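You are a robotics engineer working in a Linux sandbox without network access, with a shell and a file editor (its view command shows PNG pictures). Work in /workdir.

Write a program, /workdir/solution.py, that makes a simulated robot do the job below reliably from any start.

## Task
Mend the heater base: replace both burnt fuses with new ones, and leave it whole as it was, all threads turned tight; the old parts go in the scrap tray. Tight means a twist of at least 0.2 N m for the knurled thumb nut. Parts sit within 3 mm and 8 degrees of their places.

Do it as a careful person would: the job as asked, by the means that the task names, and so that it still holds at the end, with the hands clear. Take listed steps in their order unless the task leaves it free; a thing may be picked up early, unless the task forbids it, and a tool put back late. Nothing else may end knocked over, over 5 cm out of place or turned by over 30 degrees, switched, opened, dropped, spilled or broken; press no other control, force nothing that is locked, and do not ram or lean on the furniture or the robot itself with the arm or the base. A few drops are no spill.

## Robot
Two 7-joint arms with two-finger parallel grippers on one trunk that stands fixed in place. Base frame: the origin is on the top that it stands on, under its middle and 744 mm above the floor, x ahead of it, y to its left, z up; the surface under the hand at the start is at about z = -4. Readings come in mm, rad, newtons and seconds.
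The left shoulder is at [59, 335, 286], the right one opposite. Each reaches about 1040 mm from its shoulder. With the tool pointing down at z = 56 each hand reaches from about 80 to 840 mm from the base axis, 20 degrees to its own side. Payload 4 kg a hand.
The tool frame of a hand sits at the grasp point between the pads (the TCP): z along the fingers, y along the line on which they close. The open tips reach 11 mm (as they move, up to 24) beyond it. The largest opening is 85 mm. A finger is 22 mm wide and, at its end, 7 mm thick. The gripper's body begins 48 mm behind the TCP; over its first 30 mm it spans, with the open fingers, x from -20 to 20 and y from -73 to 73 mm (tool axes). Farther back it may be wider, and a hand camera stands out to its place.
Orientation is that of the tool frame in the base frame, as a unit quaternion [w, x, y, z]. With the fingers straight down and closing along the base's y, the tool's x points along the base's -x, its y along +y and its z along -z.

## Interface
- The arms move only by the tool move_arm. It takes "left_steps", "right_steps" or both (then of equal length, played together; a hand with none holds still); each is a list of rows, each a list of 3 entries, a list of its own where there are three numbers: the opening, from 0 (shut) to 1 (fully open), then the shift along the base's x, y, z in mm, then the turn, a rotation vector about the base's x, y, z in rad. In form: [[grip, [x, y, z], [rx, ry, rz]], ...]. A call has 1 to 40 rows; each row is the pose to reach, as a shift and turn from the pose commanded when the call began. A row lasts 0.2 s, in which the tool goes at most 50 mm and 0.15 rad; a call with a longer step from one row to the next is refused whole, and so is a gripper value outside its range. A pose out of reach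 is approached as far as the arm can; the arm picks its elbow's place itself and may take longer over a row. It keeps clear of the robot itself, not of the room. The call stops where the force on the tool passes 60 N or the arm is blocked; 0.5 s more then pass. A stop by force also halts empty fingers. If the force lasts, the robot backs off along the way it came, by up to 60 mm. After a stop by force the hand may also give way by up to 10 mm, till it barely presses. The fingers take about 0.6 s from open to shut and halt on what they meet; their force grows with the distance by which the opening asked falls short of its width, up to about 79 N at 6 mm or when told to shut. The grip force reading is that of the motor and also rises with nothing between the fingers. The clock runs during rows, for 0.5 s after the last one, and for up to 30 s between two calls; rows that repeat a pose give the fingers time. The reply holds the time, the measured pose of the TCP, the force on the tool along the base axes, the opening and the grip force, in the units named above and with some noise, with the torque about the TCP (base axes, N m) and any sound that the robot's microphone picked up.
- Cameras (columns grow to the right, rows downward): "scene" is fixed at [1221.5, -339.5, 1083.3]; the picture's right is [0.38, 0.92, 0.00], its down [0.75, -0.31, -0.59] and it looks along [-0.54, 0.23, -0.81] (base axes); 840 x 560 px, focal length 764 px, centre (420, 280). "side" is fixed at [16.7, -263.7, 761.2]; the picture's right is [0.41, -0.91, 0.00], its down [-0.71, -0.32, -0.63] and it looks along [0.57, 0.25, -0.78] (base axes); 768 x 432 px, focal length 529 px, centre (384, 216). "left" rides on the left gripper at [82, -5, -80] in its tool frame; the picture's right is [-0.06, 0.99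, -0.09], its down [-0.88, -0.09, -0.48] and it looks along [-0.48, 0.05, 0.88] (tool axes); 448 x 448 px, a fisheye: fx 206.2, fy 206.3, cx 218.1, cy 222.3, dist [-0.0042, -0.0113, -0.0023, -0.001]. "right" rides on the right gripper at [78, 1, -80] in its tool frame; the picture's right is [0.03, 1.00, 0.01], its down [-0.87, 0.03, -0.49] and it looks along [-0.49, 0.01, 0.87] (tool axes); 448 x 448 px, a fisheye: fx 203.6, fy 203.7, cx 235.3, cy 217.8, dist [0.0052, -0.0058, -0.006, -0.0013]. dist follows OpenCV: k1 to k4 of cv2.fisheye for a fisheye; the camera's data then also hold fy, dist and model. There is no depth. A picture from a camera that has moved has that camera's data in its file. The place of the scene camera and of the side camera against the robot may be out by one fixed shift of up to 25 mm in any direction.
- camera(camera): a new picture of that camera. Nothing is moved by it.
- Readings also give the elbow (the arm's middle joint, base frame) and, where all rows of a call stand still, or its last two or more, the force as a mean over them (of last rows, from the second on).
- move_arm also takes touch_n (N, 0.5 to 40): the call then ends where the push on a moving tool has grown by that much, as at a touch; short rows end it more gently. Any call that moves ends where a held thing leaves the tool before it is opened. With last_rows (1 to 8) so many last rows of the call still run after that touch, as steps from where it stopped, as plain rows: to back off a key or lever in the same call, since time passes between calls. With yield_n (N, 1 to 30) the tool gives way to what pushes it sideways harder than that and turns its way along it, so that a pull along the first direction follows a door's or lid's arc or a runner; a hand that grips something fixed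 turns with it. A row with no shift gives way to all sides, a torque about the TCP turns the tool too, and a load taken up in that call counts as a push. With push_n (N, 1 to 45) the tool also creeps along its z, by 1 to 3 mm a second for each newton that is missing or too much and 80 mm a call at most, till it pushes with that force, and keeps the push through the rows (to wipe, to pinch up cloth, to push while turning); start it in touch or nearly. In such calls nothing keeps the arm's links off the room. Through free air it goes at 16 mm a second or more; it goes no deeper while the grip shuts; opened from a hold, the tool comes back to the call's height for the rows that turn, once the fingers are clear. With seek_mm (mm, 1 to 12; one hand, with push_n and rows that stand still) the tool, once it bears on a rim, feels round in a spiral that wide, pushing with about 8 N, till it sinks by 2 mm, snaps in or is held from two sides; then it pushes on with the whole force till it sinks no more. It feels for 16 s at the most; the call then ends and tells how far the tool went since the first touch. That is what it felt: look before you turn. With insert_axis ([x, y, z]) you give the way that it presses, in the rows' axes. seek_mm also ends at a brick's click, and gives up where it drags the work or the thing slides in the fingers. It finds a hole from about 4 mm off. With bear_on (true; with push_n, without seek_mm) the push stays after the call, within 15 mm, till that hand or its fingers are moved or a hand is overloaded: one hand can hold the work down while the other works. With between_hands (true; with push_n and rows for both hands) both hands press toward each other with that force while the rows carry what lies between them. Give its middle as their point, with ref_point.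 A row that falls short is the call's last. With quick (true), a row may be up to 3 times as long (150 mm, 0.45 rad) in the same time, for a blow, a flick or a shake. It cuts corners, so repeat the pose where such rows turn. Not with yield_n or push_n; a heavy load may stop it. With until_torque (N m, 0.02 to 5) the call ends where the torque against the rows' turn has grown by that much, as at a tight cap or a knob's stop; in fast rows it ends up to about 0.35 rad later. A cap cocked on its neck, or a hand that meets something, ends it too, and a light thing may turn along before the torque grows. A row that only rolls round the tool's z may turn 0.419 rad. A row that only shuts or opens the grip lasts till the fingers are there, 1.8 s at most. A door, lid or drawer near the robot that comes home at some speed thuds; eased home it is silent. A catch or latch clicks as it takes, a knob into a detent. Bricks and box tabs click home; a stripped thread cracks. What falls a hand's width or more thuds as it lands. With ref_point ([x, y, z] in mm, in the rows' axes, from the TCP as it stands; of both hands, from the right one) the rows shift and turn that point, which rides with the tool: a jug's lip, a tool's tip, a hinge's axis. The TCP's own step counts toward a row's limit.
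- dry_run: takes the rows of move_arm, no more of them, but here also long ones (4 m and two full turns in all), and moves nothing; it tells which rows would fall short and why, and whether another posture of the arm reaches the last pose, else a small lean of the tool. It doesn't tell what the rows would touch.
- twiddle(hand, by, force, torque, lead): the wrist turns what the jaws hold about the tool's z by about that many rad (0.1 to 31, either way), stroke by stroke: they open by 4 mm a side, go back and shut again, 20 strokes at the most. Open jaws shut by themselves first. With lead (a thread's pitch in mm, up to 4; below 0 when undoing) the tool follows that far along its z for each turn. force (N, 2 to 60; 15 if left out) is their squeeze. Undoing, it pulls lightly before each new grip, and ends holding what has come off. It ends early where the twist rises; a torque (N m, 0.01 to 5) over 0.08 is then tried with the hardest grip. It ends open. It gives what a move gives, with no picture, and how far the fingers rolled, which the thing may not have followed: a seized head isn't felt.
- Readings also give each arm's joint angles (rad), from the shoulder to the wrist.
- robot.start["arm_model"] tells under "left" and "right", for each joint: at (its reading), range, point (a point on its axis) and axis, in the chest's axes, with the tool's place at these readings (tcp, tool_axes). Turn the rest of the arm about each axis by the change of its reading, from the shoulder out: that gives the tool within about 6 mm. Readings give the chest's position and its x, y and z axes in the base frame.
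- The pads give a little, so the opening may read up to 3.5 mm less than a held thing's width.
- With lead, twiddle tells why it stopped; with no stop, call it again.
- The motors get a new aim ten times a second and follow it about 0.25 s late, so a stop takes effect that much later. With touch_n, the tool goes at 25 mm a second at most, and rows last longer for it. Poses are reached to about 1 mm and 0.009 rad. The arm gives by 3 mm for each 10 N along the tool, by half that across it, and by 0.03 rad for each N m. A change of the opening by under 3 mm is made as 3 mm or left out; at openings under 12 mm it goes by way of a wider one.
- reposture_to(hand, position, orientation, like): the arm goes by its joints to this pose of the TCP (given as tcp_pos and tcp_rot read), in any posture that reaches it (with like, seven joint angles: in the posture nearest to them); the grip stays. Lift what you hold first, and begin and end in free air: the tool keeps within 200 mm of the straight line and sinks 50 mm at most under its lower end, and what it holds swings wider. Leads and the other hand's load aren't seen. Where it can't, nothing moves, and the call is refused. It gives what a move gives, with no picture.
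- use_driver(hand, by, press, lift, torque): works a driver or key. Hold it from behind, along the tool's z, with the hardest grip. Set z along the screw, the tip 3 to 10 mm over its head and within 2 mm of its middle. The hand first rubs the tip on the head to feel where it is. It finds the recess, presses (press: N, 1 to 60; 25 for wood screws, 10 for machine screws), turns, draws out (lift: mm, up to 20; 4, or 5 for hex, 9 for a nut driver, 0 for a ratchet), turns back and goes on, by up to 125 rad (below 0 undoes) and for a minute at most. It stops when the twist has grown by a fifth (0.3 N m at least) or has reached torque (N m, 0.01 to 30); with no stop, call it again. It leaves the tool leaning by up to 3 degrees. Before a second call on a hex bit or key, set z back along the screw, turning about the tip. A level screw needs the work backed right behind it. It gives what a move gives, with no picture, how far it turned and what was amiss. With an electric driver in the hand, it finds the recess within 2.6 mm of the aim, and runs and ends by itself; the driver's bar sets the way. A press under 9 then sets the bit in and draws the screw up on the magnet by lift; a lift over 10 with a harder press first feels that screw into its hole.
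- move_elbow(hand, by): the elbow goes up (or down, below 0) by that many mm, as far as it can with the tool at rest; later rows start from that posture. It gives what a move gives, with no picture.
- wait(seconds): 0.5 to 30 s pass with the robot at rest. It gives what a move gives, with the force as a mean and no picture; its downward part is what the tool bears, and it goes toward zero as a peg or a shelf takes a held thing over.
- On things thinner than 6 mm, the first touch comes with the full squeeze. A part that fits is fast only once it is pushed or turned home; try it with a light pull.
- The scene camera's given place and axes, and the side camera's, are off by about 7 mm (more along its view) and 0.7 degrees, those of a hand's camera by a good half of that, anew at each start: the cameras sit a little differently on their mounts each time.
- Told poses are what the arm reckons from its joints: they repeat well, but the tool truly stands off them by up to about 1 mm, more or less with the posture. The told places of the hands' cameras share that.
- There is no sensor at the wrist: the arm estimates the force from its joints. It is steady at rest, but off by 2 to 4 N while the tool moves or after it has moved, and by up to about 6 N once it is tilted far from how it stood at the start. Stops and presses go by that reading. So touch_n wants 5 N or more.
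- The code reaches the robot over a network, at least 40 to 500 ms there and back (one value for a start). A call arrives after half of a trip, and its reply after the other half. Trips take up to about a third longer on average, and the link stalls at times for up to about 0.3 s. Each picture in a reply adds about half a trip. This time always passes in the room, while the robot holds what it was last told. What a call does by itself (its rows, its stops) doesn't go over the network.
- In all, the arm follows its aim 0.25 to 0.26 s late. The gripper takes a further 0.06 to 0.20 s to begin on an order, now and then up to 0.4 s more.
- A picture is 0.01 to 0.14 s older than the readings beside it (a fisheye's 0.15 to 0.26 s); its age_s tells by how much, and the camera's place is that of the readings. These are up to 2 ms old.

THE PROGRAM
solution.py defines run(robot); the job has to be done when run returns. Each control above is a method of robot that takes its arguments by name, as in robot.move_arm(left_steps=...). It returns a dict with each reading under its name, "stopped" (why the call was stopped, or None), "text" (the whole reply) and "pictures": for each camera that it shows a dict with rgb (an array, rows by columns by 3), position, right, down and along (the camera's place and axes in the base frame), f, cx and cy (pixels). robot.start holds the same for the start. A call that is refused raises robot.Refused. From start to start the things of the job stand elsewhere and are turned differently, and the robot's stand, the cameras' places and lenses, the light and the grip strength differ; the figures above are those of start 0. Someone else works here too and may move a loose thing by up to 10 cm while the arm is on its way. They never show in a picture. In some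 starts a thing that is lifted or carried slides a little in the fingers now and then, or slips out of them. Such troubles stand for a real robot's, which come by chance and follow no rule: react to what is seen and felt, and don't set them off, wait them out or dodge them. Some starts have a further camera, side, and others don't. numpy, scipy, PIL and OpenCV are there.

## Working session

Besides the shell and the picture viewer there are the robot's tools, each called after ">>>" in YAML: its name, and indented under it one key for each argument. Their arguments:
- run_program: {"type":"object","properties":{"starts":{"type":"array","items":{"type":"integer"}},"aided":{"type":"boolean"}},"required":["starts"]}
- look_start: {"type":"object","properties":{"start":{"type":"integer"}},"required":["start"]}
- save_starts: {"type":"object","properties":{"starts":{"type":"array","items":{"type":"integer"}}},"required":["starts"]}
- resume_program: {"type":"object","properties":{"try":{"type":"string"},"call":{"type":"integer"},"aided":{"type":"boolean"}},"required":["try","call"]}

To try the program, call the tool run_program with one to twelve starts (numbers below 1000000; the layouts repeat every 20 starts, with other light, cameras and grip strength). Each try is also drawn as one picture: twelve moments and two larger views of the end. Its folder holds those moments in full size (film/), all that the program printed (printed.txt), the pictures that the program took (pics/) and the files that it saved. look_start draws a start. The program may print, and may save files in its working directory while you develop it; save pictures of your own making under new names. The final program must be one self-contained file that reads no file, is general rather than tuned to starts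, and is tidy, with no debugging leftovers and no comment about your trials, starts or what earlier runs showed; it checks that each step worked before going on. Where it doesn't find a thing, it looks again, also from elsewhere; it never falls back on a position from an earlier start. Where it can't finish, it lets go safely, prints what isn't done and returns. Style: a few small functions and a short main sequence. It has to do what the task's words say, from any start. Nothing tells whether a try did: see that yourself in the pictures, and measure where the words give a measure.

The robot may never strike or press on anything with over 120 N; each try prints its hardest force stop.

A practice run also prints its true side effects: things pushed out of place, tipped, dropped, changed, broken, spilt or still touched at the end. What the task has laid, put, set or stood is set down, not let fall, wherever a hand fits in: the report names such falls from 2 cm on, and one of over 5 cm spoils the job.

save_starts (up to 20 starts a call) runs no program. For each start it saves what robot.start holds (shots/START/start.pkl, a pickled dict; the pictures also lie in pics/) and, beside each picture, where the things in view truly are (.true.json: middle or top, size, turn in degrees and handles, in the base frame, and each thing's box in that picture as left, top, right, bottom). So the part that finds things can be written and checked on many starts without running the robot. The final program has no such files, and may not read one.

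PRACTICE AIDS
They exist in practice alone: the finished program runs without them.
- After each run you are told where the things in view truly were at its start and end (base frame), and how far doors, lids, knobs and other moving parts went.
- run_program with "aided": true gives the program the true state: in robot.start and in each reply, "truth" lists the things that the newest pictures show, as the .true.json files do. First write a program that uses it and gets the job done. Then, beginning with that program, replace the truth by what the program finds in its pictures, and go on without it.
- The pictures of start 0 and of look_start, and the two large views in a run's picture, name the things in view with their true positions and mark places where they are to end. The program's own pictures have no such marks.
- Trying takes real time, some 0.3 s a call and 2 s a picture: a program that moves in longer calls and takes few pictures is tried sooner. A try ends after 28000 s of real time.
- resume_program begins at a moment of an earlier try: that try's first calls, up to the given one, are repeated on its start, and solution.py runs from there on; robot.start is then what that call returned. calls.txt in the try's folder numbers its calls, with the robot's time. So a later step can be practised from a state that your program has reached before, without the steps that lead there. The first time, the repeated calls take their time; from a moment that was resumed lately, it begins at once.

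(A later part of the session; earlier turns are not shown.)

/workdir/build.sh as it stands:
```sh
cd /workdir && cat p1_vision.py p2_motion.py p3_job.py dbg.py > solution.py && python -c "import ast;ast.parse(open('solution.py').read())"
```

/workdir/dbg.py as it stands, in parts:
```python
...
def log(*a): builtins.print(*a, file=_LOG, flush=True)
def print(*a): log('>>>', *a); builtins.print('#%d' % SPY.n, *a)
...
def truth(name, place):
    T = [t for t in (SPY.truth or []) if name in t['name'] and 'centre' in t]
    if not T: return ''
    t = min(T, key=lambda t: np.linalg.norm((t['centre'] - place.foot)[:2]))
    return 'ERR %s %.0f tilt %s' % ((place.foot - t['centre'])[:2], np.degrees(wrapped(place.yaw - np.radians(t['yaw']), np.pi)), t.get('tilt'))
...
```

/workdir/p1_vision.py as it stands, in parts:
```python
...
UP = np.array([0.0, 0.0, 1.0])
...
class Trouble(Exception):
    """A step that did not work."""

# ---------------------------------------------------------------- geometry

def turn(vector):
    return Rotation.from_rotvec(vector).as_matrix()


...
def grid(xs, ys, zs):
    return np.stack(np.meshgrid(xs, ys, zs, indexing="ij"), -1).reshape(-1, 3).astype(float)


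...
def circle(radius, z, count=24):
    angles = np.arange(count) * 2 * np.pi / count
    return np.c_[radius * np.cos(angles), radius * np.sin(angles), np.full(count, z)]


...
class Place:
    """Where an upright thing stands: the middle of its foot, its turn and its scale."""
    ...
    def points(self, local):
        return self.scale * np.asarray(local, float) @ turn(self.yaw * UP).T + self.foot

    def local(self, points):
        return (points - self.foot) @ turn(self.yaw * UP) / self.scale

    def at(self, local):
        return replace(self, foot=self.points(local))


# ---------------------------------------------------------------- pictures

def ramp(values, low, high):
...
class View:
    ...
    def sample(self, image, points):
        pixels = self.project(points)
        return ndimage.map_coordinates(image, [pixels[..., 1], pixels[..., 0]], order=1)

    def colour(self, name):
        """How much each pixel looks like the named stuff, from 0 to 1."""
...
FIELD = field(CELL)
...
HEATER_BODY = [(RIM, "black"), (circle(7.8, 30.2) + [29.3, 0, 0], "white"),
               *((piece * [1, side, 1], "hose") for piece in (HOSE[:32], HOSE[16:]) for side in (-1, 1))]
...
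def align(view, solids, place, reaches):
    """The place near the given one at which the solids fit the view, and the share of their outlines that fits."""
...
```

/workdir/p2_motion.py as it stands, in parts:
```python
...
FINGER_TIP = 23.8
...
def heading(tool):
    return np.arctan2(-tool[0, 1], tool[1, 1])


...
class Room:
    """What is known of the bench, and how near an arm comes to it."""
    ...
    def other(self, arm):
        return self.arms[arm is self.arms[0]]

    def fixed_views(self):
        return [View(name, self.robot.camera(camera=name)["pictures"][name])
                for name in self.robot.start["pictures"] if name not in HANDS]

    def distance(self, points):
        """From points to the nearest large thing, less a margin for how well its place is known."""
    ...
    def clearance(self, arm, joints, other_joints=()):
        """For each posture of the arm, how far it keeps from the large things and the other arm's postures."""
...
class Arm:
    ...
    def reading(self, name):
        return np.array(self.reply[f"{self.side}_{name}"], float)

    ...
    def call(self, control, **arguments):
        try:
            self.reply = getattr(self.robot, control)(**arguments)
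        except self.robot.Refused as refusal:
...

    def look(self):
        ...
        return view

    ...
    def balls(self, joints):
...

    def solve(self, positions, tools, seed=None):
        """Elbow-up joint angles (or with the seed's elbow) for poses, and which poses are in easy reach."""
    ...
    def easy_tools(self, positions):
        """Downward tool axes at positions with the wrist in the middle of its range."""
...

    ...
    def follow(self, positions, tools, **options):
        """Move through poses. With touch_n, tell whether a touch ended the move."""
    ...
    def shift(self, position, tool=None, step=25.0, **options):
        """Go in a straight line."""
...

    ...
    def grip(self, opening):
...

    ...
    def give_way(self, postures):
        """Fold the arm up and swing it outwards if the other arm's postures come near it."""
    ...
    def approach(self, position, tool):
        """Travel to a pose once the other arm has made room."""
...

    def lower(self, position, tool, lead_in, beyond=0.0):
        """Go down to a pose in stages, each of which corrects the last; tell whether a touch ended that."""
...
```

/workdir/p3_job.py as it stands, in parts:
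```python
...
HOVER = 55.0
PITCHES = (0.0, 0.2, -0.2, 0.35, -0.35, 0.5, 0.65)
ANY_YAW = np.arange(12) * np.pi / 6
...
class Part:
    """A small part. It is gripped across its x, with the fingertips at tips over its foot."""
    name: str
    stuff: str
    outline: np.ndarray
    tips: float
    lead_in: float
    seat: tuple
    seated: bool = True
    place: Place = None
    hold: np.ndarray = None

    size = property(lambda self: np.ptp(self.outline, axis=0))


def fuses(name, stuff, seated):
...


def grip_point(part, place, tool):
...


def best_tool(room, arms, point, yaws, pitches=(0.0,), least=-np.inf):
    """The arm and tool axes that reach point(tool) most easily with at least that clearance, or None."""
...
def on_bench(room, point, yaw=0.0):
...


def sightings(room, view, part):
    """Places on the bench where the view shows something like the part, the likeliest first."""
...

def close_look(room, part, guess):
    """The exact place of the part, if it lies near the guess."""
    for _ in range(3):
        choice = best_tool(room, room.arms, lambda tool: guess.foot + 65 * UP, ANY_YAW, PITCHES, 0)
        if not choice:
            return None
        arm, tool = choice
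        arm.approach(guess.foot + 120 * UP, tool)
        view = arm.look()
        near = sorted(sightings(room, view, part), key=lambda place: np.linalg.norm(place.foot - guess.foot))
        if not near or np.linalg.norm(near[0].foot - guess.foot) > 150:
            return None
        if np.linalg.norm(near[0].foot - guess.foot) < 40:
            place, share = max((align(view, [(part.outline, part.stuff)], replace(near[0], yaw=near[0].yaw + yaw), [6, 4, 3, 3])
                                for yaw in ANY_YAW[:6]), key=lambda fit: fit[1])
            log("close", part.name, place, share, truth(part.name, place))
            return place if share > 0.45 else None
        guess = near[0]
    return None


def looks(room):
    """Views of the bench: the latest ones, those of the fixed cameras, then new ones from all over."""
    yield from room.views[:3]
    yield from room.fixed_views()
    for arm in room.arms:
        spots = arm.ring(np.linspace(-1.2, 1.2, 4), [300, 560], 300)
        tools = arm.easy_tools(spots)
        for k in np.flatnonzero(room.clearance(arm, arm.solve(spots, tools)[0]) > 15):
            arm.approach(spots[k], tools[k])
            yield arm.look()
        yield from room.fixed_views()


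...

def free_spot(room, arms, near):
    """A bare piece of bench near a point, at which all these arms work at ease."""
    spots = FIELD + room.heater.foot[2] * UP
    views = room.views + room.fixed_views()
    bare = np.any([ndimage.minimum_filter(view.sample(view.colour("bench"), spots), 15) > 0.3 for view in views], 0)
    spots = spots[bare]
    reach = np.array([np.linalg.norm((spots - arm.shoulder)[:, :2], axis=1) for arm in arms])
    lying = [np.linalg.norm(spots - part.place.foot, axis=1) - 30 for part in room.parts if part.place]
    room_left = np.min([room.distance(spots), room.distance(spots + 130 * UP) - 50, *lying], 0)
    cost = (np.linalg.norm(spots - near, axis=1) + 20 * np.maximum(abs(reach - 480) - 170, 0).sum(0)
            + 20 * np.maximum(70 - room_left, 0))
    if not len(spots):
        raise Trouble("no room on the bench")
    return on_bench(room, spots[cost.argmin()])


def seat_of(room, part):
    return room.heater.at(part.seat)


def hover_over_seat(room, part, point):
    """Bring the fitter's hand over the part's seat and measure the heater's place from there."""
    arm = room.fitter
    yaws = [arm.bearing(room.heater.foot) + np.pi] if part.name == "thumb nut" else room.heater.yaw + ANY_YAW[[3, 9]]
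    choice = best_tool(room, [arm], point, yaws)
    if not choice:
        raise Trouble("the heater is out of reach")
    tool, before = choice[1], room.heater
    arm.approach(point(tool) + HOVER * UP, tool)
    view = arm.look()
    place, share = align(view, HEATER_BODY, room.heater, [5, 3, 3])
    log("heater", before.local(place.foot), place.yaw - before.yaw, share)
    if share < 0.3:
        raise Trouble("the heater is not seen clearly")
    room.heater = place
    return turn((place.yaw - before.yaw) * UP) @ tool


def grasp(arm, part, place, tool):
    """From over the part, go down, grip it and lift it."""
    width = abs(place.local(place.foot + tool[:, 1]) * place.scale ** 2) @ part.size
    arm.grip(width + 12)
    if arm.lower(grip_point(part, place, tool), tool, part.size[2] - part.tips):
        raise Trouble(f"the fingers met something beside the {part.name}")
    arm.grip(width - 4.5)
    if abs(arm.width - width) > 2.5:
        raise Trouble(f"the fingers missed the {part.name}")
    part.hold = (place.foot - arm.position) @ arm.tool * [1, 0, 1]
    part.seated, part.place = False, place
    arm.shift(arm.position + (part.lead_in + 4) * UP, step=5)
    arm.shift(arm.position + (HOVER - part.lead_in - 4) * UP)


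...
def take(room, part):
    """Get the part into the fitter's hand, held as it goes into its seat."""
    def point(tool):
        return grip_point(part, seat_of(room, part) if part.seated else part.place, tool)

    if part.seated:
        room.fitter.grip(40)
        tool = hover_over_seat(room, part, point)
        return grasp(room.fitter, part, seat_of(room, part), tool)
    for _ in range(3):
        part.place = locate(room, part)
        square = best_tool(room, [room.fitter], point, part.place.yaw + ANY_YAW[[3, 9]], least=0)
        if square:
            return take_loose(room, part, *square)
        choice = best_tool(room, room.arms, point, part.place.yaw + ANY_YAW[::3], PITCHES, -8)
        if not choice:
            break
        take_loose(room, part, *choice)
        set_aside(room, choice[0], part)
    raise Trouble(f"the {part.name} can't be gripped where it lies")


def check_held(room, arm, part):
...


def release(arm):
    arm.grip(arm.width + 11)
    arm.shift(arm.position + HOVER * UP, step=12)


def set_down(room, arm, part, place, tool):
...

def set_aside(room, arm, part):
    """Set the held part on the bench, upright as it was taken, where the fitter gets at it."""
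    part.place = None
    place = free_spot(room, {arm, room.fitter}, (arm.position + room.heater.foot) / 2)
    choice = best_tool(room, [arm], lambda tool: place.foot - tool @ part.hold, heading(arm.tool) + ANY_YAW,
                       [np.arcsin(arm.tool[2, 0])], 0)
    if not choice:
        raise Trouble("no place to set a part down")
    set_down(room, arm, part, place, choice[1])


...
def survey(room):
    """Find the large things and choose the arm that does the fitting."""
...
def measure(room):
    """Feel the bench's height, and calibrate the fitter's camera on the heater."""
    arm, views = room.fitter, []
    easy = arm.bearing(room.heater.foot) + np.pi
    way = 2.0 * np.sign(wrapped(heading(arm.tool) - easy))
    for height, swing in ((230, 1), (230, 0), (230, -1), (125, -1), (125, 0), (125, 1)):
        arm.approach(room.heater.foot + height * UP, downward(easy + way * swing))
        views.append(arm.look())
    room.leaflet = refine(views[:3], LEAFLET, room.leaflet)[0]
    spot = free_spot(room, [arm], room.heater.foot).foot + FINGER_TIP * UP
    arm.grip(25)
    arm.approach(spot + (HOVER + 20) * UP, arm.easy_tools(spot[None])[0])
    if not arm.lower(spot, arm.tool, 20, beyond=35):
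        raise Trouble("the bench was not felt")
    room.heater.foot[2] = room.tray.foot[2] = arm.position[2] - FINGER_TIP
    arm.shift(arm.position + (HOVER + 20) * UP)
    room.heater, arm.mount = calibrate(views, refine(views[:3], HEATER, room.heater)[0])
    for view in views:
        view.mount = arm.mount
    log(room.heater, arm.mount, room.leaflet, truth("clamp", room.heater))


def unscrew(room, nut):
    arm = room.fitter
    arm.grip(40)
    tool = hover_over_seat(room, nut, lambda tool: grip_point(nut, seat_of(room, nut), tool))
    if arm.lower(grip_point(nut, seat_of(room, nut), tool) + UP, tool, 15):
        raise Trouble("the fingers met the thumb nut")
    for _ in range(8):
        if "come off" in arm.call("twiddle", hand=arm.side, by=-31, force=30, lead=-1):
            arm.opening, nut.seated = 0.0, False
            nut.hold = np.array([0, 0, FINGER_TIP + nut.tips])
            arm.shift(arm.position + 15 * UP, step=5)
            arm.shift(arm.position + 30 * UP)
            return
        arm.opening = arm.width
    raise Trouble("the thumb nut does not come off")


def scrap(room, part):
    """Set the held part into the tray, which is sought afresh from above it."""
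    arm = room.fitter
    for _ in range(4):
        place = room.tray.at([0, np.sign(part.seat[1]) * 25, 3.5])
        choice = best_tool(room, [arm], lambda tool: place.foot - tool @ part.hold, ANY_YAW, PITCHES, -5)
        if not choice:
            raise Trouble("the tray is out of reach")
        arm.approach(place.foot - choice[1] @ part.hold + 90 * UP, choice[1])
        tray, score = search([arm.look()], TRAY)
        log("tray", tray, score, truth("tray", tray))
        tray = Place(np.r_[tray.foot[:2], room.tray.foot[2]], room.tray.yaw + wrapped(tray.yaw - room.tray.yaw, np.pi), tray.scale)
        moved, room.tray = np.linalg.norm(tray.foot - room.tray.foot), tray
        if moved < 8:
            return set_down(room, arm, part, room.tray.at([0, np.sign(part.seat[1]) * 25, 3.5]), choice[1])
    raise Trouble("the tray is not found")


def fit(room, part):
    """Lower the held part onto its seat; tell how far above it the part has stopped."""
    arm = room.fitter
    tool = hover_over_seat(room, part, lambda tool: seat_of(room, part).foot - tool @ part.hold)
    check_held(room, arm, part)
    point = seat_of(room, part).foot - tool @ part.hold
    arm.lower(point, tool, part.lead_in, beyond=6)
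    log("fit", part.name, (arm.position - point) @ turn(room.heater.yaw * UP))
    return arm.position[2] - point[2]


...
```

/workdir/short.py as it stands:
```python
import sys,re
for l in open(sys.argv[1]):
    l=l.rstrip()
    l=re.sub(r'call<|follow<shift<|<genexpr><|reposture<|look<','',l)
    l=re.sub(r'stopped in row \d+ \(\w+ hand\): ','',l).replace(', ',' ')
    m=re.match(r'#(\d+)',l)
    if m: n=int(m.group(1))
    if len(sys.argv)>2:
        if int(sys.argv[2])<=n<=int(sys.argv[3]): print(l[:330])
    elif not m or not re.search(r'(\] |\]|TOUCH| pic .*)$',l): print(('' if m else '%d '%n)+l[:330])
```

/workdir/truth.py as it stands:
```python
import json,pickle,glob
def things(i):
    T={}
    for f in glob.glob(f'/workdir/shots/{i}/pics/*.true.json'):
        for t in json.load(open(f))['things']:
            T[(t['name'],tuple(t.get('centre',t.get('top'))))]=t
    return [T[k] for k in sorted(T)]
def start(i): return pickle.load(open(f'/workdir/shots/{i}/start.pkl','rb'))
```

```bash
cd /workdir
cat > t_swing.py <<'E'
exec(open('p1_vision.py').read()+open('p2_motion.py').read())
from truth import *
class R: pass
def mock(i):
    r=R(); r.start=start(i); room=Room(r); T=things(i); g=lambda n:[t for t in T if n in t['name']][0]
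    L=g('leaf'); y=np.radians(L['yaw'])
    room.leaflet=Place(np.array([*L['centre'][:2],0])+turn(y*UP)@[0,-L['size'][1]/2,0],y,L['size'][0]/420)
    room.heater=Place(np.array([*g('bar')['centre'][:2],-4.]),np.radians(g('base')['yaw']),g('base')['size'][0]/220)
    t=g('tray'); room.tray=Place(np.array([*t.get('top',t.get('centre'))[:2],-4.]),np.radians(t['yaw']))
    return room,T
if __name__=='__main__':
  for i in range(20):
    room,T=mock(i); o=''
    for arm in room.arms:
        spot=room.heater.foot[None]+75*UP; tool=arm.easy_tools(spot); q,ok=arm.solve(spot,tool)
        rh,rt=(np.linalg.norm((t.foot-arm.shoulder)[:2]) for t in (room.heater,room.tray))
        c=[]
        for q3 in (-1,-.5,0,.5,1):
            s=q[0].copy(); s[2]=q3; c.append(room.clearance(arm,arm.solve(spot+60*UP,tool,s)[0]*1)[0])
            cen,rad=arm.balls(arm.solve(spot,tool,s)[0]); c[-1]=(room.distance(cen)-rad)[0,-8:].min()
        o+='  %s h%3.0f t%3.0f %s'%(arm.side[0],rh,rt,' '.join('%4.0f'%v for v in c))
    print('%2d'%i,o)
E
python t_swing.py
```

```text
 0   l h600 t878   30   56   53   60   76  r h617 t777   78   64   59   64   79
 1   l h352 t521   47   71   76   51  -31  r h394 t163   40   64   70   29  -52
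 2   l h418 t576   44   59   67   14  -61  r h325 t125   53   75   80   65  -15
 3   l h484 t276   58   45   54   48   55  r h514 t423   -2   29   47   40   49
 4   l h345 t398   48   72   77   74    6  r h472 t292   52   47   56   33  -59
 5   l h314 t222   54   75   81   77   61  r h583 t466   22   53   47   46  -20
 6   l h376 t415   40   66   73   68   36  r h513 t333   62   39   47   41  -16
 7   l h465 t412   55   50   58   52   51  r h519 t297   49   39   45   39   39
 8   l h361 t444   44   69   75   38  -34  r h368 t228   43   68   74   34  -37
 9   l h448 t614   51   53   61   55   -2  r h438 t197   47   55   63   57    2
10   l h368 t443   42   68   74   70   25  r h499 t253   59   42   50   44  -28
11   l h329 t457   52   74   79   70  -15  r h425 t214   43   57   65   17  -69
12   l h548 t820  -13   -1   32   47   68  r h522 t692   62   40   45   40   63
13   l h362 t447   45   69   75   71  -24  r h426 t228   44   57   65   36  -61
14   l h212 t334   73   79   78   79   77  r h556 t373   67   48   41  -24  -77
15   l h255 t362   66   83   87   85   73  r h635 t394   79   67   62   26  -28
16   l h478 t438   57   47   55   49   54  r h528 t290   41   42   43   42   48
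17   l h292 t456   59   79   84   81   29  r h502 t245   57   40   49    7  -81
18   l h499 t633   60   42   51   44  -13  r h394 t291   38   64   70   66   28
19   l h212 t386   73   79   78   79   79  r h611 t332   76   61   55   -1  -61
```

```bash
cd /workdir && python - <<'E'
s=open('p3_job.py').read()
def sub(a,b,new):
    global s
    i=s.index(a); j=s.index(b,i) if b else len(s); s=s[:i]+new+s[j:]
s=s.replace("size = property(lambda self: np.ptp(self.outline, axis=0))","size = property(lambda self: self.outline.max(0) * [2, 2, 1])")
sub("def close_look","def looks",'''def close_look(room, part, guess):
    """The exact place of the part, if it lies near the guess."""
    def stance(tool):
        return guess.foot + 65 * UP - 40 * tool[:, 0] * [1, 1, 0]

    for _ in range(3):
        choice = best_tool(room, room.arms, stance, ANY_YAW, PITCHES, 0)
        if not choice:
            break
        arm, tool = choice
        arm.approach(stance(tool) + HOVER * UP, tool)
        view = arm.look()
        seen = min(sightings(room, view, part), key=guess.distance, default=None)
        if not seen or guess.distance(seen) > 150:
            break
        if guess.distance(seen) < 40:
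            fits = [align(view, [(part.outline, part.stuff)], replace(seen, yaw=seen.yaw + yaw), [6, 4, 3, 3])
                    for yaw in ANY_YAW[:6]]
            place, share = max(fits, key=lambda fit: fit[1])
            log("close", part.name, place, round(share, 2), truth(part.name, place))
            return place if share > 0.35 else None
        guess = seen
    return None


''')
sub("def free_spot","def seat_of",'''def free_spots(room, arms, near):
    """Bare pieces of bench at which all these arms work at ease, those near the given point first."""
    spots = FIELD + room.heater.foot[2] * UP
    bare = np.any([ndimage.minimum_filter(view.sample(view.colour("bench"), spots), 15) > 0.3
                   for view in room.views[:4] + room.fixed_views()], 0)
    spots = spots[::3, ::3][bare[::3, ::3]]
    if not len(spots):
        raise Trouble("no room on the bench")
    reach = np.array([np.linalg.norm((spots - arm.shoulder)[:, :2], axis=1) for arm in arms])
    lying = [np.linalg.norm(spots - part.place.foot, axis=1) - 30 for part in room.parts if part.place]
    space = np.min([room.distance(spots), room.distance(spots + 130 * UP) - 50, *lying], 0)
    cost = (np.linalg.norm(spots - near, axis=1) + 20 * np.maximum(abs(reach - 480) - 170, 0).sum(0)
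            + 20 * np.maximum(70 - space, 0))
    return spots[np.argsort(cost)[:60]]


''')
sub("def hover_over_seat","def grasp",'''def hover_over_seat(room, point, yaws):
    """Bring the fitter's hand over point(tool), measure the heater's place from there, and give the tool axes."""
    arm, before = room.fitter, room.heater
    choice = best_tool(room, [arm], point, yaws)
    if not choice:
        raise Trouble("the heater is out of reach")
    arm.approach(point(choice[1]) + HOVER * UP, choice[1])
    place, share = align(arm.look(), HEATER_BODY, before, [5, 3, 3])
    log("heater", before.local(place.foot)[:2], round(share, 2))
    if share < 0.3:
        raise Trouble("the heater is not seen clearly")
    room.heater = place
    return turn((place.yaw - before.yaw) * UP) @ choice[1]


def across(place):
    """The two yaws at which the fingers close along a thing's x."""
    return place.yaw + np.array([-0.5, 0.5]) * np.pi


''')
s=s.replace('''    if abs(arm.width - width) > 2.5:
''','''    if abs(arm.width - width) > 2.5:
        release(arm)
''')
s=s.replace("tool = hover_over_seat(room, part, point)","tool = hover_over_seat(room, point, across(room.heater))").replace("part.place.yaw + ANY_YAW[[3, 9]]","across(part.place)")
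sub("def set_aside","# ------",'''def set_aside(room, part, arm=None):
    """Set the held part on the bench, upright as it was taken, where the fitter gets at it."""
    arm, part.place = arm or room.fitter, None
    for spot in free_spots(room, {arm, room.fitter}, (arm.position + room.heater.foot) / 2):
        choice = best_tool(room, [arm], lambda tool: spot - tool @ part.hold, heading(arm.tool) + ANY_YAW,
                           [np.arcsin(arm.tool[2, 0])], 0)
        if choice:
            return set_down(room, arm, part, on_bench(room, spot), choice[1])
    raise Trouble("no place to set a part down")


''')
s=s.replace("spot = free_spot(room, [arm], room.heater.foot).foot + FINGER_TIP * UP","spot = free_spots(room, [arm], room.heater.foot)[0] + FINGER_TIP * UP")
sub("def unscrew","def scrap",'''def twiddling_yaw(room, way):
    """The yaw from which to turn the nut that way. The elbow swings with each stroke, and has to have room."""
    arm, spot = room.fitter, room.heater.foot[None] + 140 * UP
    tool = arm.easy_tools(spot)
    upright = arm.solve(spot, tool)[0][0]

    def postures(offset):
        swings = 0.37 * way * np.sign(arm.shoulder[1]) * (np.linspace(0.3, 3.0, 5) - offset)
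        return np.vstack([arm.solve(spot, tool, upright + swing * np.eye(7)[2])[0] for swing in swings])

    offset = max((1.7, 1.2, 2.2, 0.7, 2.65), key=lambda offset: min(room.clearance(arm, postures(offset)).min(), 30))
    room.other(arm).give_way(postures(offset))
    return heading(tool[0]) + way * offset


def unscrew(room, nut):
    def point(tool):
        return grip_point(nut, seat_of(room, nut), tool)

    arm = room.fitter
    arm.grip(40)
    tool = hover_over_seat(room, point, [twiddling_yaw(room, 1)])
    if arm.lower(point(tool), tool, nut.lead_in):
        raise Trouble("the fingers met the thumb nut")
    for _ in range(6):
        if "come off" in arm.call("twiddle", hand=arm.side, by=-31, force=30, lead=-1):
            arm.opening, nut.seated, nut.hold = 0.0, False, np.array([0, 0, FINGER_TIP + nut.tips])
            return arm.rise(nut.lead_in, 45)
        arm.opening = arm.width
        arm.shift(point(tool) + 1.5 * UP)
    raise Trouble("the thumb nut does not come off")


''')
s=s.replace('''    arm.shift(arm.position + (part.lead_in + 4) * UP, step=5)
    arm.shift(arm.position + (HOVER - part.lead_in - 4) * UP)
''','''    arm.rise(part.lead_in + 4, HOVER)
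''').replace("    arm.shift(arm.position + HOVER * UP, step=12)\n","    arm.rise(10, HOVER)\n")
s=s.replace('''    if part.seated:
        room.fitter''','''    if part.seated and part.name == "thumb nut":
        return unscrew(room, part)
    if part.seated:
        room.fitter''')
sub("def fit(",None,'''def offer(room, part, yaws, allowance):
    """Lower the held part till it rests on its seat, or at most by the allowance over it."""
    def point(tool):
        return seat_of(room, part).foot - tool @ part.hold

    arm = room.fitter
    tool = hover_over_seat(room, point, yaws)
    check_held(room, arm, part)
    rests = arm.lower(point(tool), tool, part.lead_in, beyond=6)
    log("fit", part.name, (arm.position - point(tool)) @ turn(room.heater.yaw * UP))
    check_held(room, arm, part)
    if not rests or arm.position[2] > point(tool)[2] + allowance:
        raise Trouble(f"the {part.name} did not go into its seat")


def insert(room, part):
    offer(room, part, across(room.heater), 2.5)
    release(room.fitter)
    seat = seat_of(room, part)
    place, share = align(room.fitter.look(), [(part.outline, part.stuff)], seat, [4, 3, 3])
    log("seated", part.name, seat.local(place.foot), round(np.degrees(place.yaw - seat.yaw), 1), round(share, 2))
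    part.seated, part.place = True, None


def screw_on(room, nut):
    arm = room.fitter
    offer(room, nut, [twiddling_yaw(room, -1)], 9)
    nut.seated, nut.place = True, None
    for _ in range(8):
        stopped = arm.call("twiddle", hand=arm.side, by=31, force=20, lead=1, torque=0.5)
        arm.opening = arm.width
        arm.shift(grip_point(nut, seat_of(room, nut), arm.tool) + (0.5 if stopped else 3) * UP)
        if stopped and tighten(arm):
            return arm.rise(10, HOVER)
    raise Trouble("the thumb nut does not get tight")


def tighten(arm):
    """Turn the nut on in small steps till the twist that it holds at rest is well over what is asked."""
    opening, twists = arm.opening, []
    for step in range(12):
        arm.grip(0 if step >= 3 else opening)
        arm.shift(arm.position, turn(-0.05 * UP) @ arm.tool)
        twists.append(arm.reading("moment")[2])
        if step >= 5 and np.mean(twists[-3:]) - np.mean(twists[:3]) > 0.38:
            break
    arm.grip(opening)
    log("twists", np.array(twists))
    return np.mean(sorted(twists[3:])[-3:]) - np.mean(twists[:3]) > 0.28


def move(room, part, put):
    """Take a part and put it. After any trouble, begin again from where the part is then."""
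    for _ in range(5):
        try:
            for arm in room.arms:
                if arm.holding:
                    set_aside(room, part, arm)
            take(room, part)
            return put(room, part)
        except Trouble as trouble:
            print(f"{part.name}: {trouble}")
            for arm in room.arms:
                if arm.position[2] < 100:
                    arm.rise(25, 130 - arm.position[2])
    raise Trouble(f"the {part.name} could not be moved")


def run(robot):
    room = Room(robot)
    nut = Part("thumb nut", "brass", np.r_[circle(13.2, 0), circle(13.2, 15)], 3, 15, (0, 0, 53))
    bar = Part("clamp bar", "brass", grid([-12.4, 12.4], [-37.7, 37.7], [9, 12]), 2.5, 24, (0, 0, 41))
    burnt, new = fuses("burnt fuse", "burnt", True), fuses("new fuse", "blue", False)
    room.parts = [nut, bar, *burnt, *new]
    steps = [(nut, set_aside), (bar, set_aside), *((fuse, scrap) for fuse in burnt),
             *((fuse, insert) for fuse in new), (bar, insert), (nut, screw_on)]
    try:
        survey(room)
        measure(room)
        for part, put in steps:
            move(room, part, put)
    except Trouble as trouble:
        print(f"not done: {trouble}")
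    room.fitter.rise(0, 100)
    room.fitter.look()
''')
open('p3_job.py','w').write(s)
s=open('p1_vision.py').read()
s=s.replace('''        return replace(self, foot=self.points(local))
''','''        return replace(self, foot=self.points(local))

    def distance(self, other):
        return np.linalg.norm((other.foot - self.foot)[:2])
''')
open('p1_vision.py','w').write(s)
s=open('p2_motion.py').read()
s+='''
    def rise(self, slowly, height):
        """Go straight up, slowly at first."""
        heights = np.r_[np.arange(5, slowly, 5), np.linspace(slowly, height, int(abs(height - slowly) / 25) + 2)]
        self.follow(self.position + heights[:, None] * UP, [self.tool] * len(heights))
'''
open('p2_motion.py','w').write(s)
E
sh build.sh; python short.py runs/010_start4/log.txt 135 150 | cut -c1-150
```

```text
#135 r travel<approach t395 [399.0 218.1 111.6] F [-2.4 -0.1 0.0] Mz -0.21 w 27.9 0.1 q3,7 [-0.024 0.646]
#136 r travel<approach t397 [523.3 293.8 113.6] F [-2.5 -0.4 -0.8] Mz -0.09 w 27.9 0.1 q3,7 [0.005 0.162]
#137 pic right close_locate<take
close new fuse <[526.56 295.07  -6.2 ] 174.7 0.944> 0.6226415094339622 ERR [0.56 0.07] -12 tilt 0
#138 r stay<grip<take_loose t399 [523.0 294.1 114.0] F [-2.4 -0.6 -1.0] Mz -0.08 w 40.1 0.1 q3,7 [0.005 0.162]
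#139 r travel<approach t401 [526.2 286.9 78.7] F [-1.7 -0.2 0.3] Mz -0.05 w 40.1 0.2 q3,7 [-0.04 0.719]
#140 pic right take_loose<take
again new fuse <[526.85 295.46  -6.2 ] 183.9 0.944> 0.6415094339622641 ERR [0.85 0.46] -3 tilt 0
#141 r stay<grip<grasp t403 [526.3 286.9 78.7] F [-1.6 -0.2 0.3] Mz -0.05 w 29.3 0.0 q3,7 [-0.04 0.719]
#142 r <genexpr> t405 [526.1 287.4 47.5] F [-1.2 -0.6 1.2] Mz 0.05 w 29.3 0.1 q3,7 [-0.098 0.895]
#143 r <genexpr> t406 [528.5 287.2 37.8] F [-1.0 -0.9 -0.2] Mz 0.06 w 29.3 0.0 q3,7 [-0.098 0.902]
#144 r <genexpr> t408 [526.7 287.5 24.5] F [-0.5 -1.1 -0.2] Mz -0.06 w 29.3 0.1 q3,7 [-0.103 0.906]
#145 r stay<grip<grasp t409 [527.5 287.4 24.3] F [-0.4 -1.3 -0.4] Mz -0.04 w 17.3 22.6 q3,7 [-0.101 0.906]
#146 r grasp t410 [527.2 287.4 35.0] F [-0.1 -0.7 -2.1] Mz 0.06 w 17.3 22.8 q3,7 [-0.101 0.901]
#147 r grasp t411 [527.0 287.6 79.9] F [-1.5 -1.4 -2.0] Mz -0.16 w 17.3 22.5 q3,7 [-0.099 0.876]
#148 pic scene fixed_views<free_spot<set_aside<take
#149 pic side fixed_views<free_spot<set_aside<take
```

>>> run_program:
  starts: [40,41,42,43,45,46,48,50,52,54,55,59]
  aided: true

```text
start 40: the program crashed; ended at 776 s after 165 calls; force stops 0; side effects: cm fuse2 is still touched; picture: runs/014_start40/film.png
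truly, at the start (base frame, mm): clamp bar middle [567.0, 16.0, 41.0], turned 0.0 degrees; new fuse middle [234.0, -56.0, 4.0], turned 105.0 degrees; new fuse middle [418.0, 138.0, 4.0], turned 160.0 degrees; knurled thumb nut middle [567.0, 16.0, 55.0], turned -109.0 degrees; burnt fuse middle [567.0, -7.0, 35.0], turned 0.0 degrees; scrap tray top [807.0, -125.0, -1.0], turned 21.0 degrees; leaflet middle [557.0, 295.0, 135.0], turned 4.0 degrees; coffee maker heater base middle [533.0, 16.0, 34.0], turned 0.0 degrees
truly, at the end (base frame, mm): clamp bar middle [448.0, -156.0, 1.0], turned -30.0 degrees; new fuse middle [567.0, -7.0, 35.0], turned -180.0 degrees; new fuse middle [418.0, 139.0, 60.0], turned 161.0 degrees; knurled thumb nut middle [568.0, -157.0, 3.0], turned 115.0 degrees; burnt fuse middle [798.0, -98.0, 8.0], turned -60.0 degrees; burnt fuse middle [815.0, -148.0, 8.0], turned -60.0 degrees; scrap tray top [807.0, -125.0, -1.0], turned 21.0 degrees; coffee maker heater base middle [533.0, 16.0, 34.0], turned 0.0 degrees; leaflet middle [557.0, 295.0, 135.0], turned 4.0 degrees
#51 thumb nut: the thumb nut does not come off
Traceback (most recent call last):
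  File "solution.py", line 1037, in run
    SPY = Spy(robot); _run(SPY)
                      ~~~~^^^^^
  File "solution.py", line 1003, in run
    move(room, part, put)
    ~~~~^^^^^^^^^^^^^^^^^
  File "solution.py", line 981, in move
    take(room, part)
    ~~~~^^^^^^^^^^^^
  File "solution.py", line 792, in take
    set_aside(room, choice[0], part)
    ~~~~~~~~~^^^^^^^^^^^^^^^^^^^^^^^
  File "solution.py", line 821, in set_aside
    for spot in free_spots(room, {arm, room.fitter}, (arm.position + room.heater.foot) / 2):
                                                      ^^^^^^^^^^^^
AttributeError: 'Part' object has no attribute 'position'

start 41: the program ran to its end; ended at 924 s after 258 calls; force stops 0; side effects: none; picture: runs/014_start41/film.png
truly, at the start (base frame, mm): clamp bar middle [222.0, 23.0, 46.0], turned -146.0 degrees; new fuse middle [298.0, -94.0, 5.0], turned -115.0 degrees; new fuse middle [508.0, 202.0, 5.0], turned -31.0 degrees; knurled thumb nut middle [222.0, 23.0, 61.0], turned 128.0 degrees; burnt fuse middle [208.0, 45.0, 39.0], turned -146.0 degrees; burnt fuse middle [236.0, 2.0, 39.0], turned -146.0 degrees; scrap tray top [117.0, -183.0, 0.0], turned -149.0 degrees; leaflet middle [425.0, -210.0, 122.0], turned -150.0 degrees; coffee maker heater base middle [253.0, 44.0, 39.0], turned -146.0 degrees; scrap tray middle [117.0, -183.0, 11.0], turned -149.0 degrees
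truly, at the end (base frame, mm): clamp bar middle [222.0, 24.0, 46.0], turned -146.0 degrees; new fuse middle [236.0, 3.0, 39.0], turned 34.0 degrees; knurled thumb nut middle [222.0, 24.0, 60.0], turned 139.0 degrees; burnt fuse middle [109.0, -168.0, 9.0], turned -150.0 degrees; burnt fuse middle [130.0, -203.0, 9.0], turned -90.0 degrees; scrap tray top [117.0, -183.0, 0.0], turned -149.0 degrees; coffee maker heater base middle [253.0, 44.0, 39.0], turned -146.0 degrees; leaflet middle [425.0, -210.0, 122.0], turned -150.0 degrees; scrap tray middle [117.0, -183.0, 11.0], turned -149.0 degrees
#157 new fuse: the fingers missed the new fuse
#215 thumb nut: the heater is not seen clearly

start 42: the simulator could not run this start; take another

start 43: the program crashed; ended at 370 s after 118 calls; force stops 0; side effects: cm fuse1 is still touched; picture: runs/014_start43/film.png
truly, at the start (base frame, mm): clamp bar middle [428.0, 23.0, 46.0], turned -174.0 degrees; new fuse middle [508.0, 146.0, 8.0], turned -86.0 degrees; new fuse middle [620.0, -56.0, 8.0], turned -34.0 degrees; knurled thumb nut middle [428.0, 23.0, 60.0], turned -40.0 degrees; scrap tray top [156.0, 77.0, 4.0], turned 179.0 degrees; leaflet middle [495.0, -209.0, 135.0], turned -176.0 degrees; coffee maker heater base middle [462.0, 27.0, 39.0], turned -174.0 degrees; scrap tray middle [156.0, 77.0, 15.0], turned 179.0 degrees
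truly, at the end (base frame, mm): clamp bar middle [280.0, 276.0, 6.0], turned -174.0 degrees; new fuse middle [507.0, 146.0, 64.0], turned -87.0 degrees; new fuse middle [620.0, -56.0, 8.0], turned -34.0 degrees; knurled thumb nut middle [352.0, 180.0, 7.0], turned -84.0 degrees; burnt fuse middle [158.0, 107.0, 12.0], turned -150.0 degrees; burnt fuse middle [157.0, 55.0, 12.0], turned -150.0 degrees; scrap tray top [156.0, 77.0, 4.0], turned 179.0 degrees; coffee maker heater base middle [463.0, 27.0, 39.0], turned -174.0 degrees; leaflet middle [495.0, -209.0, 135.0], turned -176.0 degrees; scrap tray middle [156.0, 77.0, 15.0], turned 179.0 degrees
Traceback (most recent call last):
  File "solution.py", line 1037, in run
    SPY = Spy(robot); _run(SPY)
                      ~~~~^^^^^
  File "solution.py", line 1003, in run
    move(room, part, put)
    ~~~~^^^^^^^^^^^^^^^^^
  File "solution.py", line 981, in move
    take(room, part)
    ~~~~^^^^^^^^^^^^
  File "solution.py", line 792, in take
    set_aside(room, choice[0], part)
    ~~~~~~~~~^^^^^^^^^^^^^^^^^^^^^^^
  File "solution.py", line 821, in set_aside
    for spot in free_spots(room, {arm, room.fitter}, (arm.position + room.heater.foot) / 2):
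                                                      ^^^^^^^^^^^^
AttributeError: 'Part' object has no attribute 'position'

start 45: the program ran to its end; ended at 51 s after 26 calls; force stops 0; side effects: none; picture: runs/014_start45/film.png
truly, at the start (base frame, mm): clamp bar middle [336.0, 183.0, 49.0], turned -136.0 degrees; new fuse middle [355.0, 399.0, 8.0], turned 42.0 degrees; new fuse middle [524.0, 420.0, 8.0], turned -61.0 degrees; knurled thumb nut middle [336.0, 183.0, 63.0], turned -136.0 degrees; burnt fuse middle [318.0, 201.0, 42.0], turned -136.0 degrees; scrap tray top [139.0, 127.0, 2.0], turned -117.0 degrees; leaflet middle [476.0, 27.0, 122.0], turned -141.0 degrees; coffee maker heater base middle [363.0, 209.0, 42.0], turned -136.0 degrees; scrap tray middle [139.0, 127.0, 13.0], turned -117.0 degrees
truly, at the end (base frame, mm): clamp bar middle [336.0, 183.0, 49.0], turned -136.0 degrees; new fuse middle [355.0, 399.0, 8.0], turned 42.0 degrees; new fuse middle [524.0, 420.0, 8.0], turned -61.0 degrees; knurled thumb nut middle [336.0, 183.0, 63.0], turned -136.0 degrees; burnt fuse middle [318.0, 201.0, 42.0], turned -136.0 degrees; scrap tray top [139.0, 127.0, 2.0], turned -117.0 degrees; coffee maker heater base middle [363.0, 209.0, 42.0], turned -136.0 degrees; leaflet middle [476.0, 27.0, 122.0], turned -141.0 degrees; scrap tray middle [139.0, 127.0, 13.0], turned -117.0 degrees
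#24 not done: no clear way for the arm

start 46: the program crashed; ended at 437 s after 154 calls; force stops 0; side effects: cm fuse1 is still touched; picture: runs/014_start46/film.png
truly, at the start (base frame, mm): clamp bar middle [348.0, 89.0, 44.0], turned -144.0 degrees; new fuse middle [638.0, 25.0, 8.0], turned 123.0 degrees; new fuse middle [565.0, 120.0, 8.0], turned 33.0 degrees; knurled thumb nut middle [348.0, 89.0, 59.0], turned 86.0 degrees; burnt fuse middle [334.0, 107.0, 39.0], turned -144.0 degrees; burnt fuse middle [361.0, 70.0, 39.0], turned -144.0 degrees; scrap tray top [226.0, -47.0, 3.0], turned -110.0 degrees; leaflet middle [461.0, -182.0, 125.0], turned -134.0 degrees; scrap tray middle [226.0, -47.0, 14.0], turned -110.0 degrees; coffee maker heater base middle [375.0, 108.0, 38.0], turned -144.0 degrees
truly, at the end (base frame, mm): clamp bar middle [161.0, 155.0, 5.0], turned -143.0 degrees; new fuse middle [635.0, 29.0, 62.0], turned 123.0 degrees; new fuse middle [335.0, 107.0, 39.0], turned 36.0 degrees; knurled thumb nut middle [232.0, 228.0, 7.0], turned -119.0 degrees; burnt fuse middle [203.0, -37.0, 12.0], turned 180.0 degrees; burnt fuse middle [248.0, -56.0, 12.0], turned 180.0 degrees; scrap tray top [226.0, -47.0, 3.0], turned -110.0 degrees; leaflet middle [461.0, -182.0, 125.0], turned -134.0 degrees; coffee maker heater base middle [375.0, 108.0, 38.0], turned -144.0 degrees; scrap tray middle [226.0, -47.0, 14.0], turned -110.0 degrees
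Traceback (most recent call last):
  File "solution.py", line 1037, in run
    SPY = Spy(robot); _run(SPY)
                      ~~~~^^^^^
  File "solution.py", line 1003, in run
    move(room, part, put)
    ~~~~^^^^^^^^^^^^^^^^^
  File "solution.py", line 981, in move
    take(room, part)
    ~~~~^^^^^^^^^^^^
  File "solution.py", line 792, in take
    set_aside(room, choice[0], part)
    ~~~~~~~~~^^^^^^^^^^^^^^^^^^^^^^^
  File "solution.py", line 821, in set_aside
    for spot in free_spots(room, {arm, room.fitter}, (arm.position + room.heater.foot) / 2):
                                                      ^^^^^^^^^^^^
AttributeError: 'Part' object has no attribute 'position'

start 48: the program crashed; ended at 474 s after 145 calls; force stops 0; side effects: cm fuse2 is still touched; picture: runs/014_start48/film.png
truly, at the start (base frame, mm): clamp bar middle [206.0, 4.0, 45.0], turned -133.0 degrees; new fuse middle [191.0, 293.0, 6.0], turned 170.0 degrees; new fuse middle [258.0, 236.0, 6.0], turned 50.0 degrees; knurled thumb nut middle [206.0, 4.0, 58.0], turned -133.0 degrees; burnt fuse middle [189.0, 21.0, 39.0], turned -133.0 degrees; scrap tray top [90.0, -108.0, 1.0], turned -133.0 degrees; leaflet middle [363.0, -182.0, 124.0], turned -149.0 degrees; coffee maker heater base middle [231.0, 30.0, 38.0], turned -133.0 degrees; scrap tray middle [90.0, -108.0, 12.0], turned -133.0 degrees
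truly, at the end (base frame, mm): clamp bar middle [450.0, 107.0, 3.0], turned -103.0 degrees; new fuse middle [191.0, 293.0, 6.0], turned 170.0 degrees; new fuse middle [292.0, 313.0, 61.0], turned 51.0 degrees; knurled thumb nut middle [377.0, 180.0, 5.0], turned -150.0 degrees; burnt fuse middle [110.0, -127.0, 10.0], turned -90.0 degrees; burnt fuse middle [79.0, -89.0, 10.0], turned -120.0 degrees; scrap tray top [90.0, -108.0, 1.0], turned -133.0 degrees; leaflet middle [363.0, -182.0, 124.0], turned -149.0 degrees; coffee maker heater base middle [230.0, 30.0, 38.0], turned -133.0 degrees
#131 new fuse: the fingers missed the new fuse
Traceback (most recent call last):
  File "solution.py", line 1037, in run
    SPY = Spy(robot); _run(SPY)
                      ~~~~^^^^^
  File "solution.py", line 1003, in run
    move(room, part, put)
    ~~~~^^^^^^^^^^^^^^^^^
  File "solution.py", line 981, in move
    take(room, part)
    ~~~~^^^^^^^^^^^^
  File "solution.py", line 792, in take
    set_aside(room, choice[0], part)
    ~~~~~~~~~^^^^^^^^^^^^^^^^^^^^^^^
  File "solution.py", line 821, in set_aside
    for spot in free_spots(room, {arm, room.fitter}, (arm.position + room.heater.foot) / 2):
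                                                      ^^^^^^^^^^^^
AttributeError: 'Part' object has no attribute 'position'

start 50: the program crashed; ended at 406 s after 123 calls; force stops 0; side effects: cm fuse1 is still touched; picture: runs/014_start50/film.png
truly, at the start (base frame, mm): clamp bar middle [332.0, 84.0, 37.0], turned -132.0 degrees; new fuse middle [295.0, -27.0, 1.0], turned -104.0 degrees; new fuse middle [602.0, 280.0, 1.0], turned 148.0 degrees; knurled thumb nut middle [332.0, 84.0, 50.0], turned -132.0 degrees; burnt fuse middle [349.0, 68.0, 31.0], turned -132.0 degrees; scrap tray top [151.0, -99.0, -4.0], turned -103.0 degrees; leaflet middle [609.0, -1.0, 118.0], turned -128.0 degrees; coffee maker heater base middle [354.0, 109.0, 31.0], turned -132.0 degrees
truly, at the end (base frame, mm): clamp bar middle [376.0, -348.0, -2.0], turned 139.0 degrees; new fuse middle [295.0, -27.0, 53.0], turned -104.0 degrees; new fuse middle [602.0, 280.0, 1.0], turned 148.0 degrees; knurled thumb nut middle [184.0, 180.0, -1.0], turned 36.0 degrees; burnt fuse middle [176.0, -99.0, 5.0], turned -150.0 degrees; burnt fuse middle [131.0, -84.0, 5.0], turned 150.0 degrees; scrap tray top [151.0, -99.0, -4.0], turned -103.0 degrees; coffee maker heater base middle [355.0, 109.0, 31.0], turned -131.0 degrees; scrap tray middle [151.0, -99.0, 7.0], turned -103.0 degrees; leaflet middle [609.0, -1.0, 118.0], turned -128.0 degrees
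Traceback (most recent call last):
  File "solution.py", line 1037, in run
    SPY = Spy(robot); _run(SPY)
                      ~~~~^^^^^
  File "solution.py", line 1003, in run
    move(room, part, put)
    ~~~~^^^^^^^^^^^^^^^^^
  File "solution.py", line 981, in move
    take(room, part)
    ~~~~^^^^^^^^^^^^
  File "solution.py", line 792, in take
    set_aside(room, choice[0], part)
    ~~~~~~~~~^^^^^^^^^^^^^^^^^^^^^^^
  File "solution.py", line 821, in set_aside
    for spot in free_spots(room, {arm, room.fitter}, (arm.position + room.heater.foot) / 2):
                                                      ^^^^^^^^^^^^
AttributeError: 'Part' object has no attribute 'position'

start 52: the program ran to its end; ended at 953 s after 141 calls; force stops 0; side effects: none; picture: runs/014_start52/film.png
truly, at the start (base frame, mm): clamp bar middle [476.0, -21.0, 42.0], turned -7.0 degrees; new fuse middle [193.0, 118.0, 1.0], turned -55.0 degrees; new fuse middle [221.0, 11.0, 1.0], turned 89.0 degrees; knurled thumb nut middle [476.0, -21.0, 56.0], turned -7.0 degrees; burnt fuse middle [473.0, -47.0, 35.0], turned -7.0 degrees; burnt fuse middle [479.0, 4.0, 35.0], turned -7.0 degrees; scrap tray top [725.0, -144.0, -4.0], turned 11.0 degrees; leaflet middle [595.0, 226.0, 120.0], turned 3.0 degrees; coffee maker heater base middle [439.0, -17.0, 35.0], turned -7.0 degrees; scrap tray middle [725.0, -144.0, 7.0], turned 11.0 degrees
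truly, at the end (base frame, mm): clamp bar middle [476.0, -20.0, 42.0], turned -6.0 degrees; new fuse middle [193.0, 118.0, 1.0], turned -55.0 degrees; new fuse middle [221.0, 11.0, 1.0], turned 89.0 degrees; knurled thumb nut middle [476.0, -21.0, 62.0], turned -90.0 degrees; burnt fuse middle [473.0, -46.0, 35.0], turned -7.0 degrees; scrap tray top [725.0, -144.0, -4.0], turned 11.0 degrees; coffee maker heater base middle [439.0, -17.0, 35.0], turned -7.0 degrees; leaflet middle [595.0, 226.0, 120.0], turned 3.0 degrees; scrap tray middle [725.0, -144.0, 7.0], turned 11.0 degrees
#54 thumb nut: the thumb nut does not come off
#75 thumb nut: the thumb nut does not come off
#96 thumb nut: the thumb nut does not come off
#117 thumb nut: the thumb nut does not come off
#138 thumb nut: the thumb nut does not come off
#139 not done: the thumb nut could not be moved

start 54: the program ran to its end; ended at 49 s after 26 calls; force stops 0; side effects: none; picture: runs/014_start54/film.png
truly, at the start (base frame, mm): clamp bar middle [224.0, 199.0, 40.0], turned -99.0 degrees; new fuse middle [298.0, 398.0, 5.0], turned -23.0 degrees; new fuse middle [241.0, 419.0, 5.0], turned 175.0 degrees; knurled thumb nut middle [224.0, 199.0, 54.0], turned 43.0 degrees; burnt fuse middle [202.0, 203.0, 35.0], turned -99.0 degrees; scrap tray top [178.0, 22.0, 0.0], turned -77.0 degrees; leaflet middle [511.0, 114.0, 120.0], turned -95.0 degrees; scrap tray middle [178.0, 22.0, 12.0], turned -77.0 degrees; coffee maker heater base middle [229.0, 231.0, 34.0], turned -99.0 degrees
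truly, at the end (base frame, mm): clamp bar middle [224.0, 199.0, 40.0], turned -99.0 degrees; new fuse middle [298.0, 398.0, 5.0], turned -23.0 degrees; new fuse middle [241.0, 419.0, 5.0], turned 175.0 degrees; knurled thumb nut middle [224.0, 199.0, 54.0], turned 43.0 degrees; scrap tray top [178.0, 22.0, 0.0], turned -77.0 degrees; coffee maker heater base middle [229.0, 231.0, 34.0], turned -99.0 degrees; scrap tray middle [178.0, 22.0, 12.0], turned -77.0 degrees; leaflet middle [511.0, 114.0, 120.0], turned -95.0 degrees
#24 not done: no clear way for the arm

start 55: the program ran to its end; ended at 1187 s after 132 calls; force stops 0; side effects: none; picture: runs/014_start55/film.png
truly, at the start (base frame, mm): clamp bar middle [302.0, 256.0, 42.0], turned -90.0 degrees; new fuse middle [321.0, 591.0, 5.0], turned 98.0 degrees; new fuse middle [174.0, 418.0, 5.0], turned -102.0 degrees; knurled thumb nut middle [302.0, 256.0, 56.0], turned 79.0 degrees; burnt fuse middle [279.0, 256.0, 36.0], turned -90.0 degrees; scrap tray top [238.0, 20.0, 1.0], turned -93.0 degrees; scrap tray middle [238.0, 20.0, 13.0], turned -93.0 degrees; leaflet middle [549.0, 267.0, 128.0], turned -102.0 degrees; coffee maker heater base middle [302.0, 289.0, 35.0], turned -90.0 degrees
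truly, at the end (base frame, mm): clamp bar middle [303.0, 256.0, 42.0], turned -89.0 degrees; new fuse middle [321.0, 591.0, 5.0], turned 98.0 degrees; new fuse middle [174.0, 418.0, 5.0], turned -102.0 degrees; knurled thumb nut middle [302.0, 256.0, 60.0], turned 7.0 degrees; burnt fuse middle [280.0, 256.0, 36.0], turned -89.0 degrees; scrap tray top [238.0, 20.0, 1.0], turned -93.0 degrees; coffee maker heater base middle [302.0, 289.0, 35.0], turned -90.0 degrees; leaflet middle [549.0, 267.0, 128.0], turned -102.0 degrees; scrap tray middle [238.0, 20.0, 13.0], turned -93.0 degrees
#53 thumb nut: the thumb nut does not come off
#72 thumb nut: the thumb nut does not come off
#91 thumb nut: the thumb nut does not come off
#110 thumb nut: the thumb nut does not come off
#129 thumb nut: the thumb nut does not come off
#130 not done: the thumb nut could not be moved

start 59: the program ran to its end; ended at 51 s after 28 calls; force stops 0; side effects: none; picture: runs/014_start59/film.png
truly, at the start (base frame, mm): clamp bar middle [254.0, 248.0, 44.0], turned -98.0 degrees; new fuse middle [264.0, 438.0, 7.0], turned 16.0 degrees; new fuse middle [223.0, 574.0, 7.0], turned 78.0 degrees; knurled thumb nut middle [254.0, 248.0, 57.0], turned -98.0 degrees; burnt fuse middle [231.0, 251.0, 38.0], turned -98.0 degrees; scrap tray top [194.0, -27.0, 3.0], turned -114.0 degrees; leaflet middle [478.0, 228.0, 123.0], turned -110.0 degrees; coffee maker heater base middle [259.0, 282.0, 38.0], turned -98.0 degrees; scrap tray middle [194.0, -27.0, 14.0], turned -114.0 degrees
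truly, at the end (base frame, mm): clamp bar middle [254.0, 248.0, 44.0], turned -98.0 degrees; new fuse middle [264.0, 438.0, 7.0], turned 16.0 degrees; new fuse middle [223.0, 574.0, 7.0], turned 78.0 degrees; knurled thumb nut middle [254.0, 248.0, 57.0], turned -98.0 degrees; burnt fuse middle [231.0, 251.0, 38.0], turned -98.0 degrees; scrap tray top [194.0, -27.0, 3.0], turned -114.0 degrees; coffee maker heater base middle [259.0, 282.0, 38.0], turned -98.0 degrees; leaflet middle [478.0, 228.0, 123.0], turned -110.0 degrees; scrap tray middle [194.0, -27.0, 14.0], turned -114.0 degrees
#26 not done: no clear way for the arm
```

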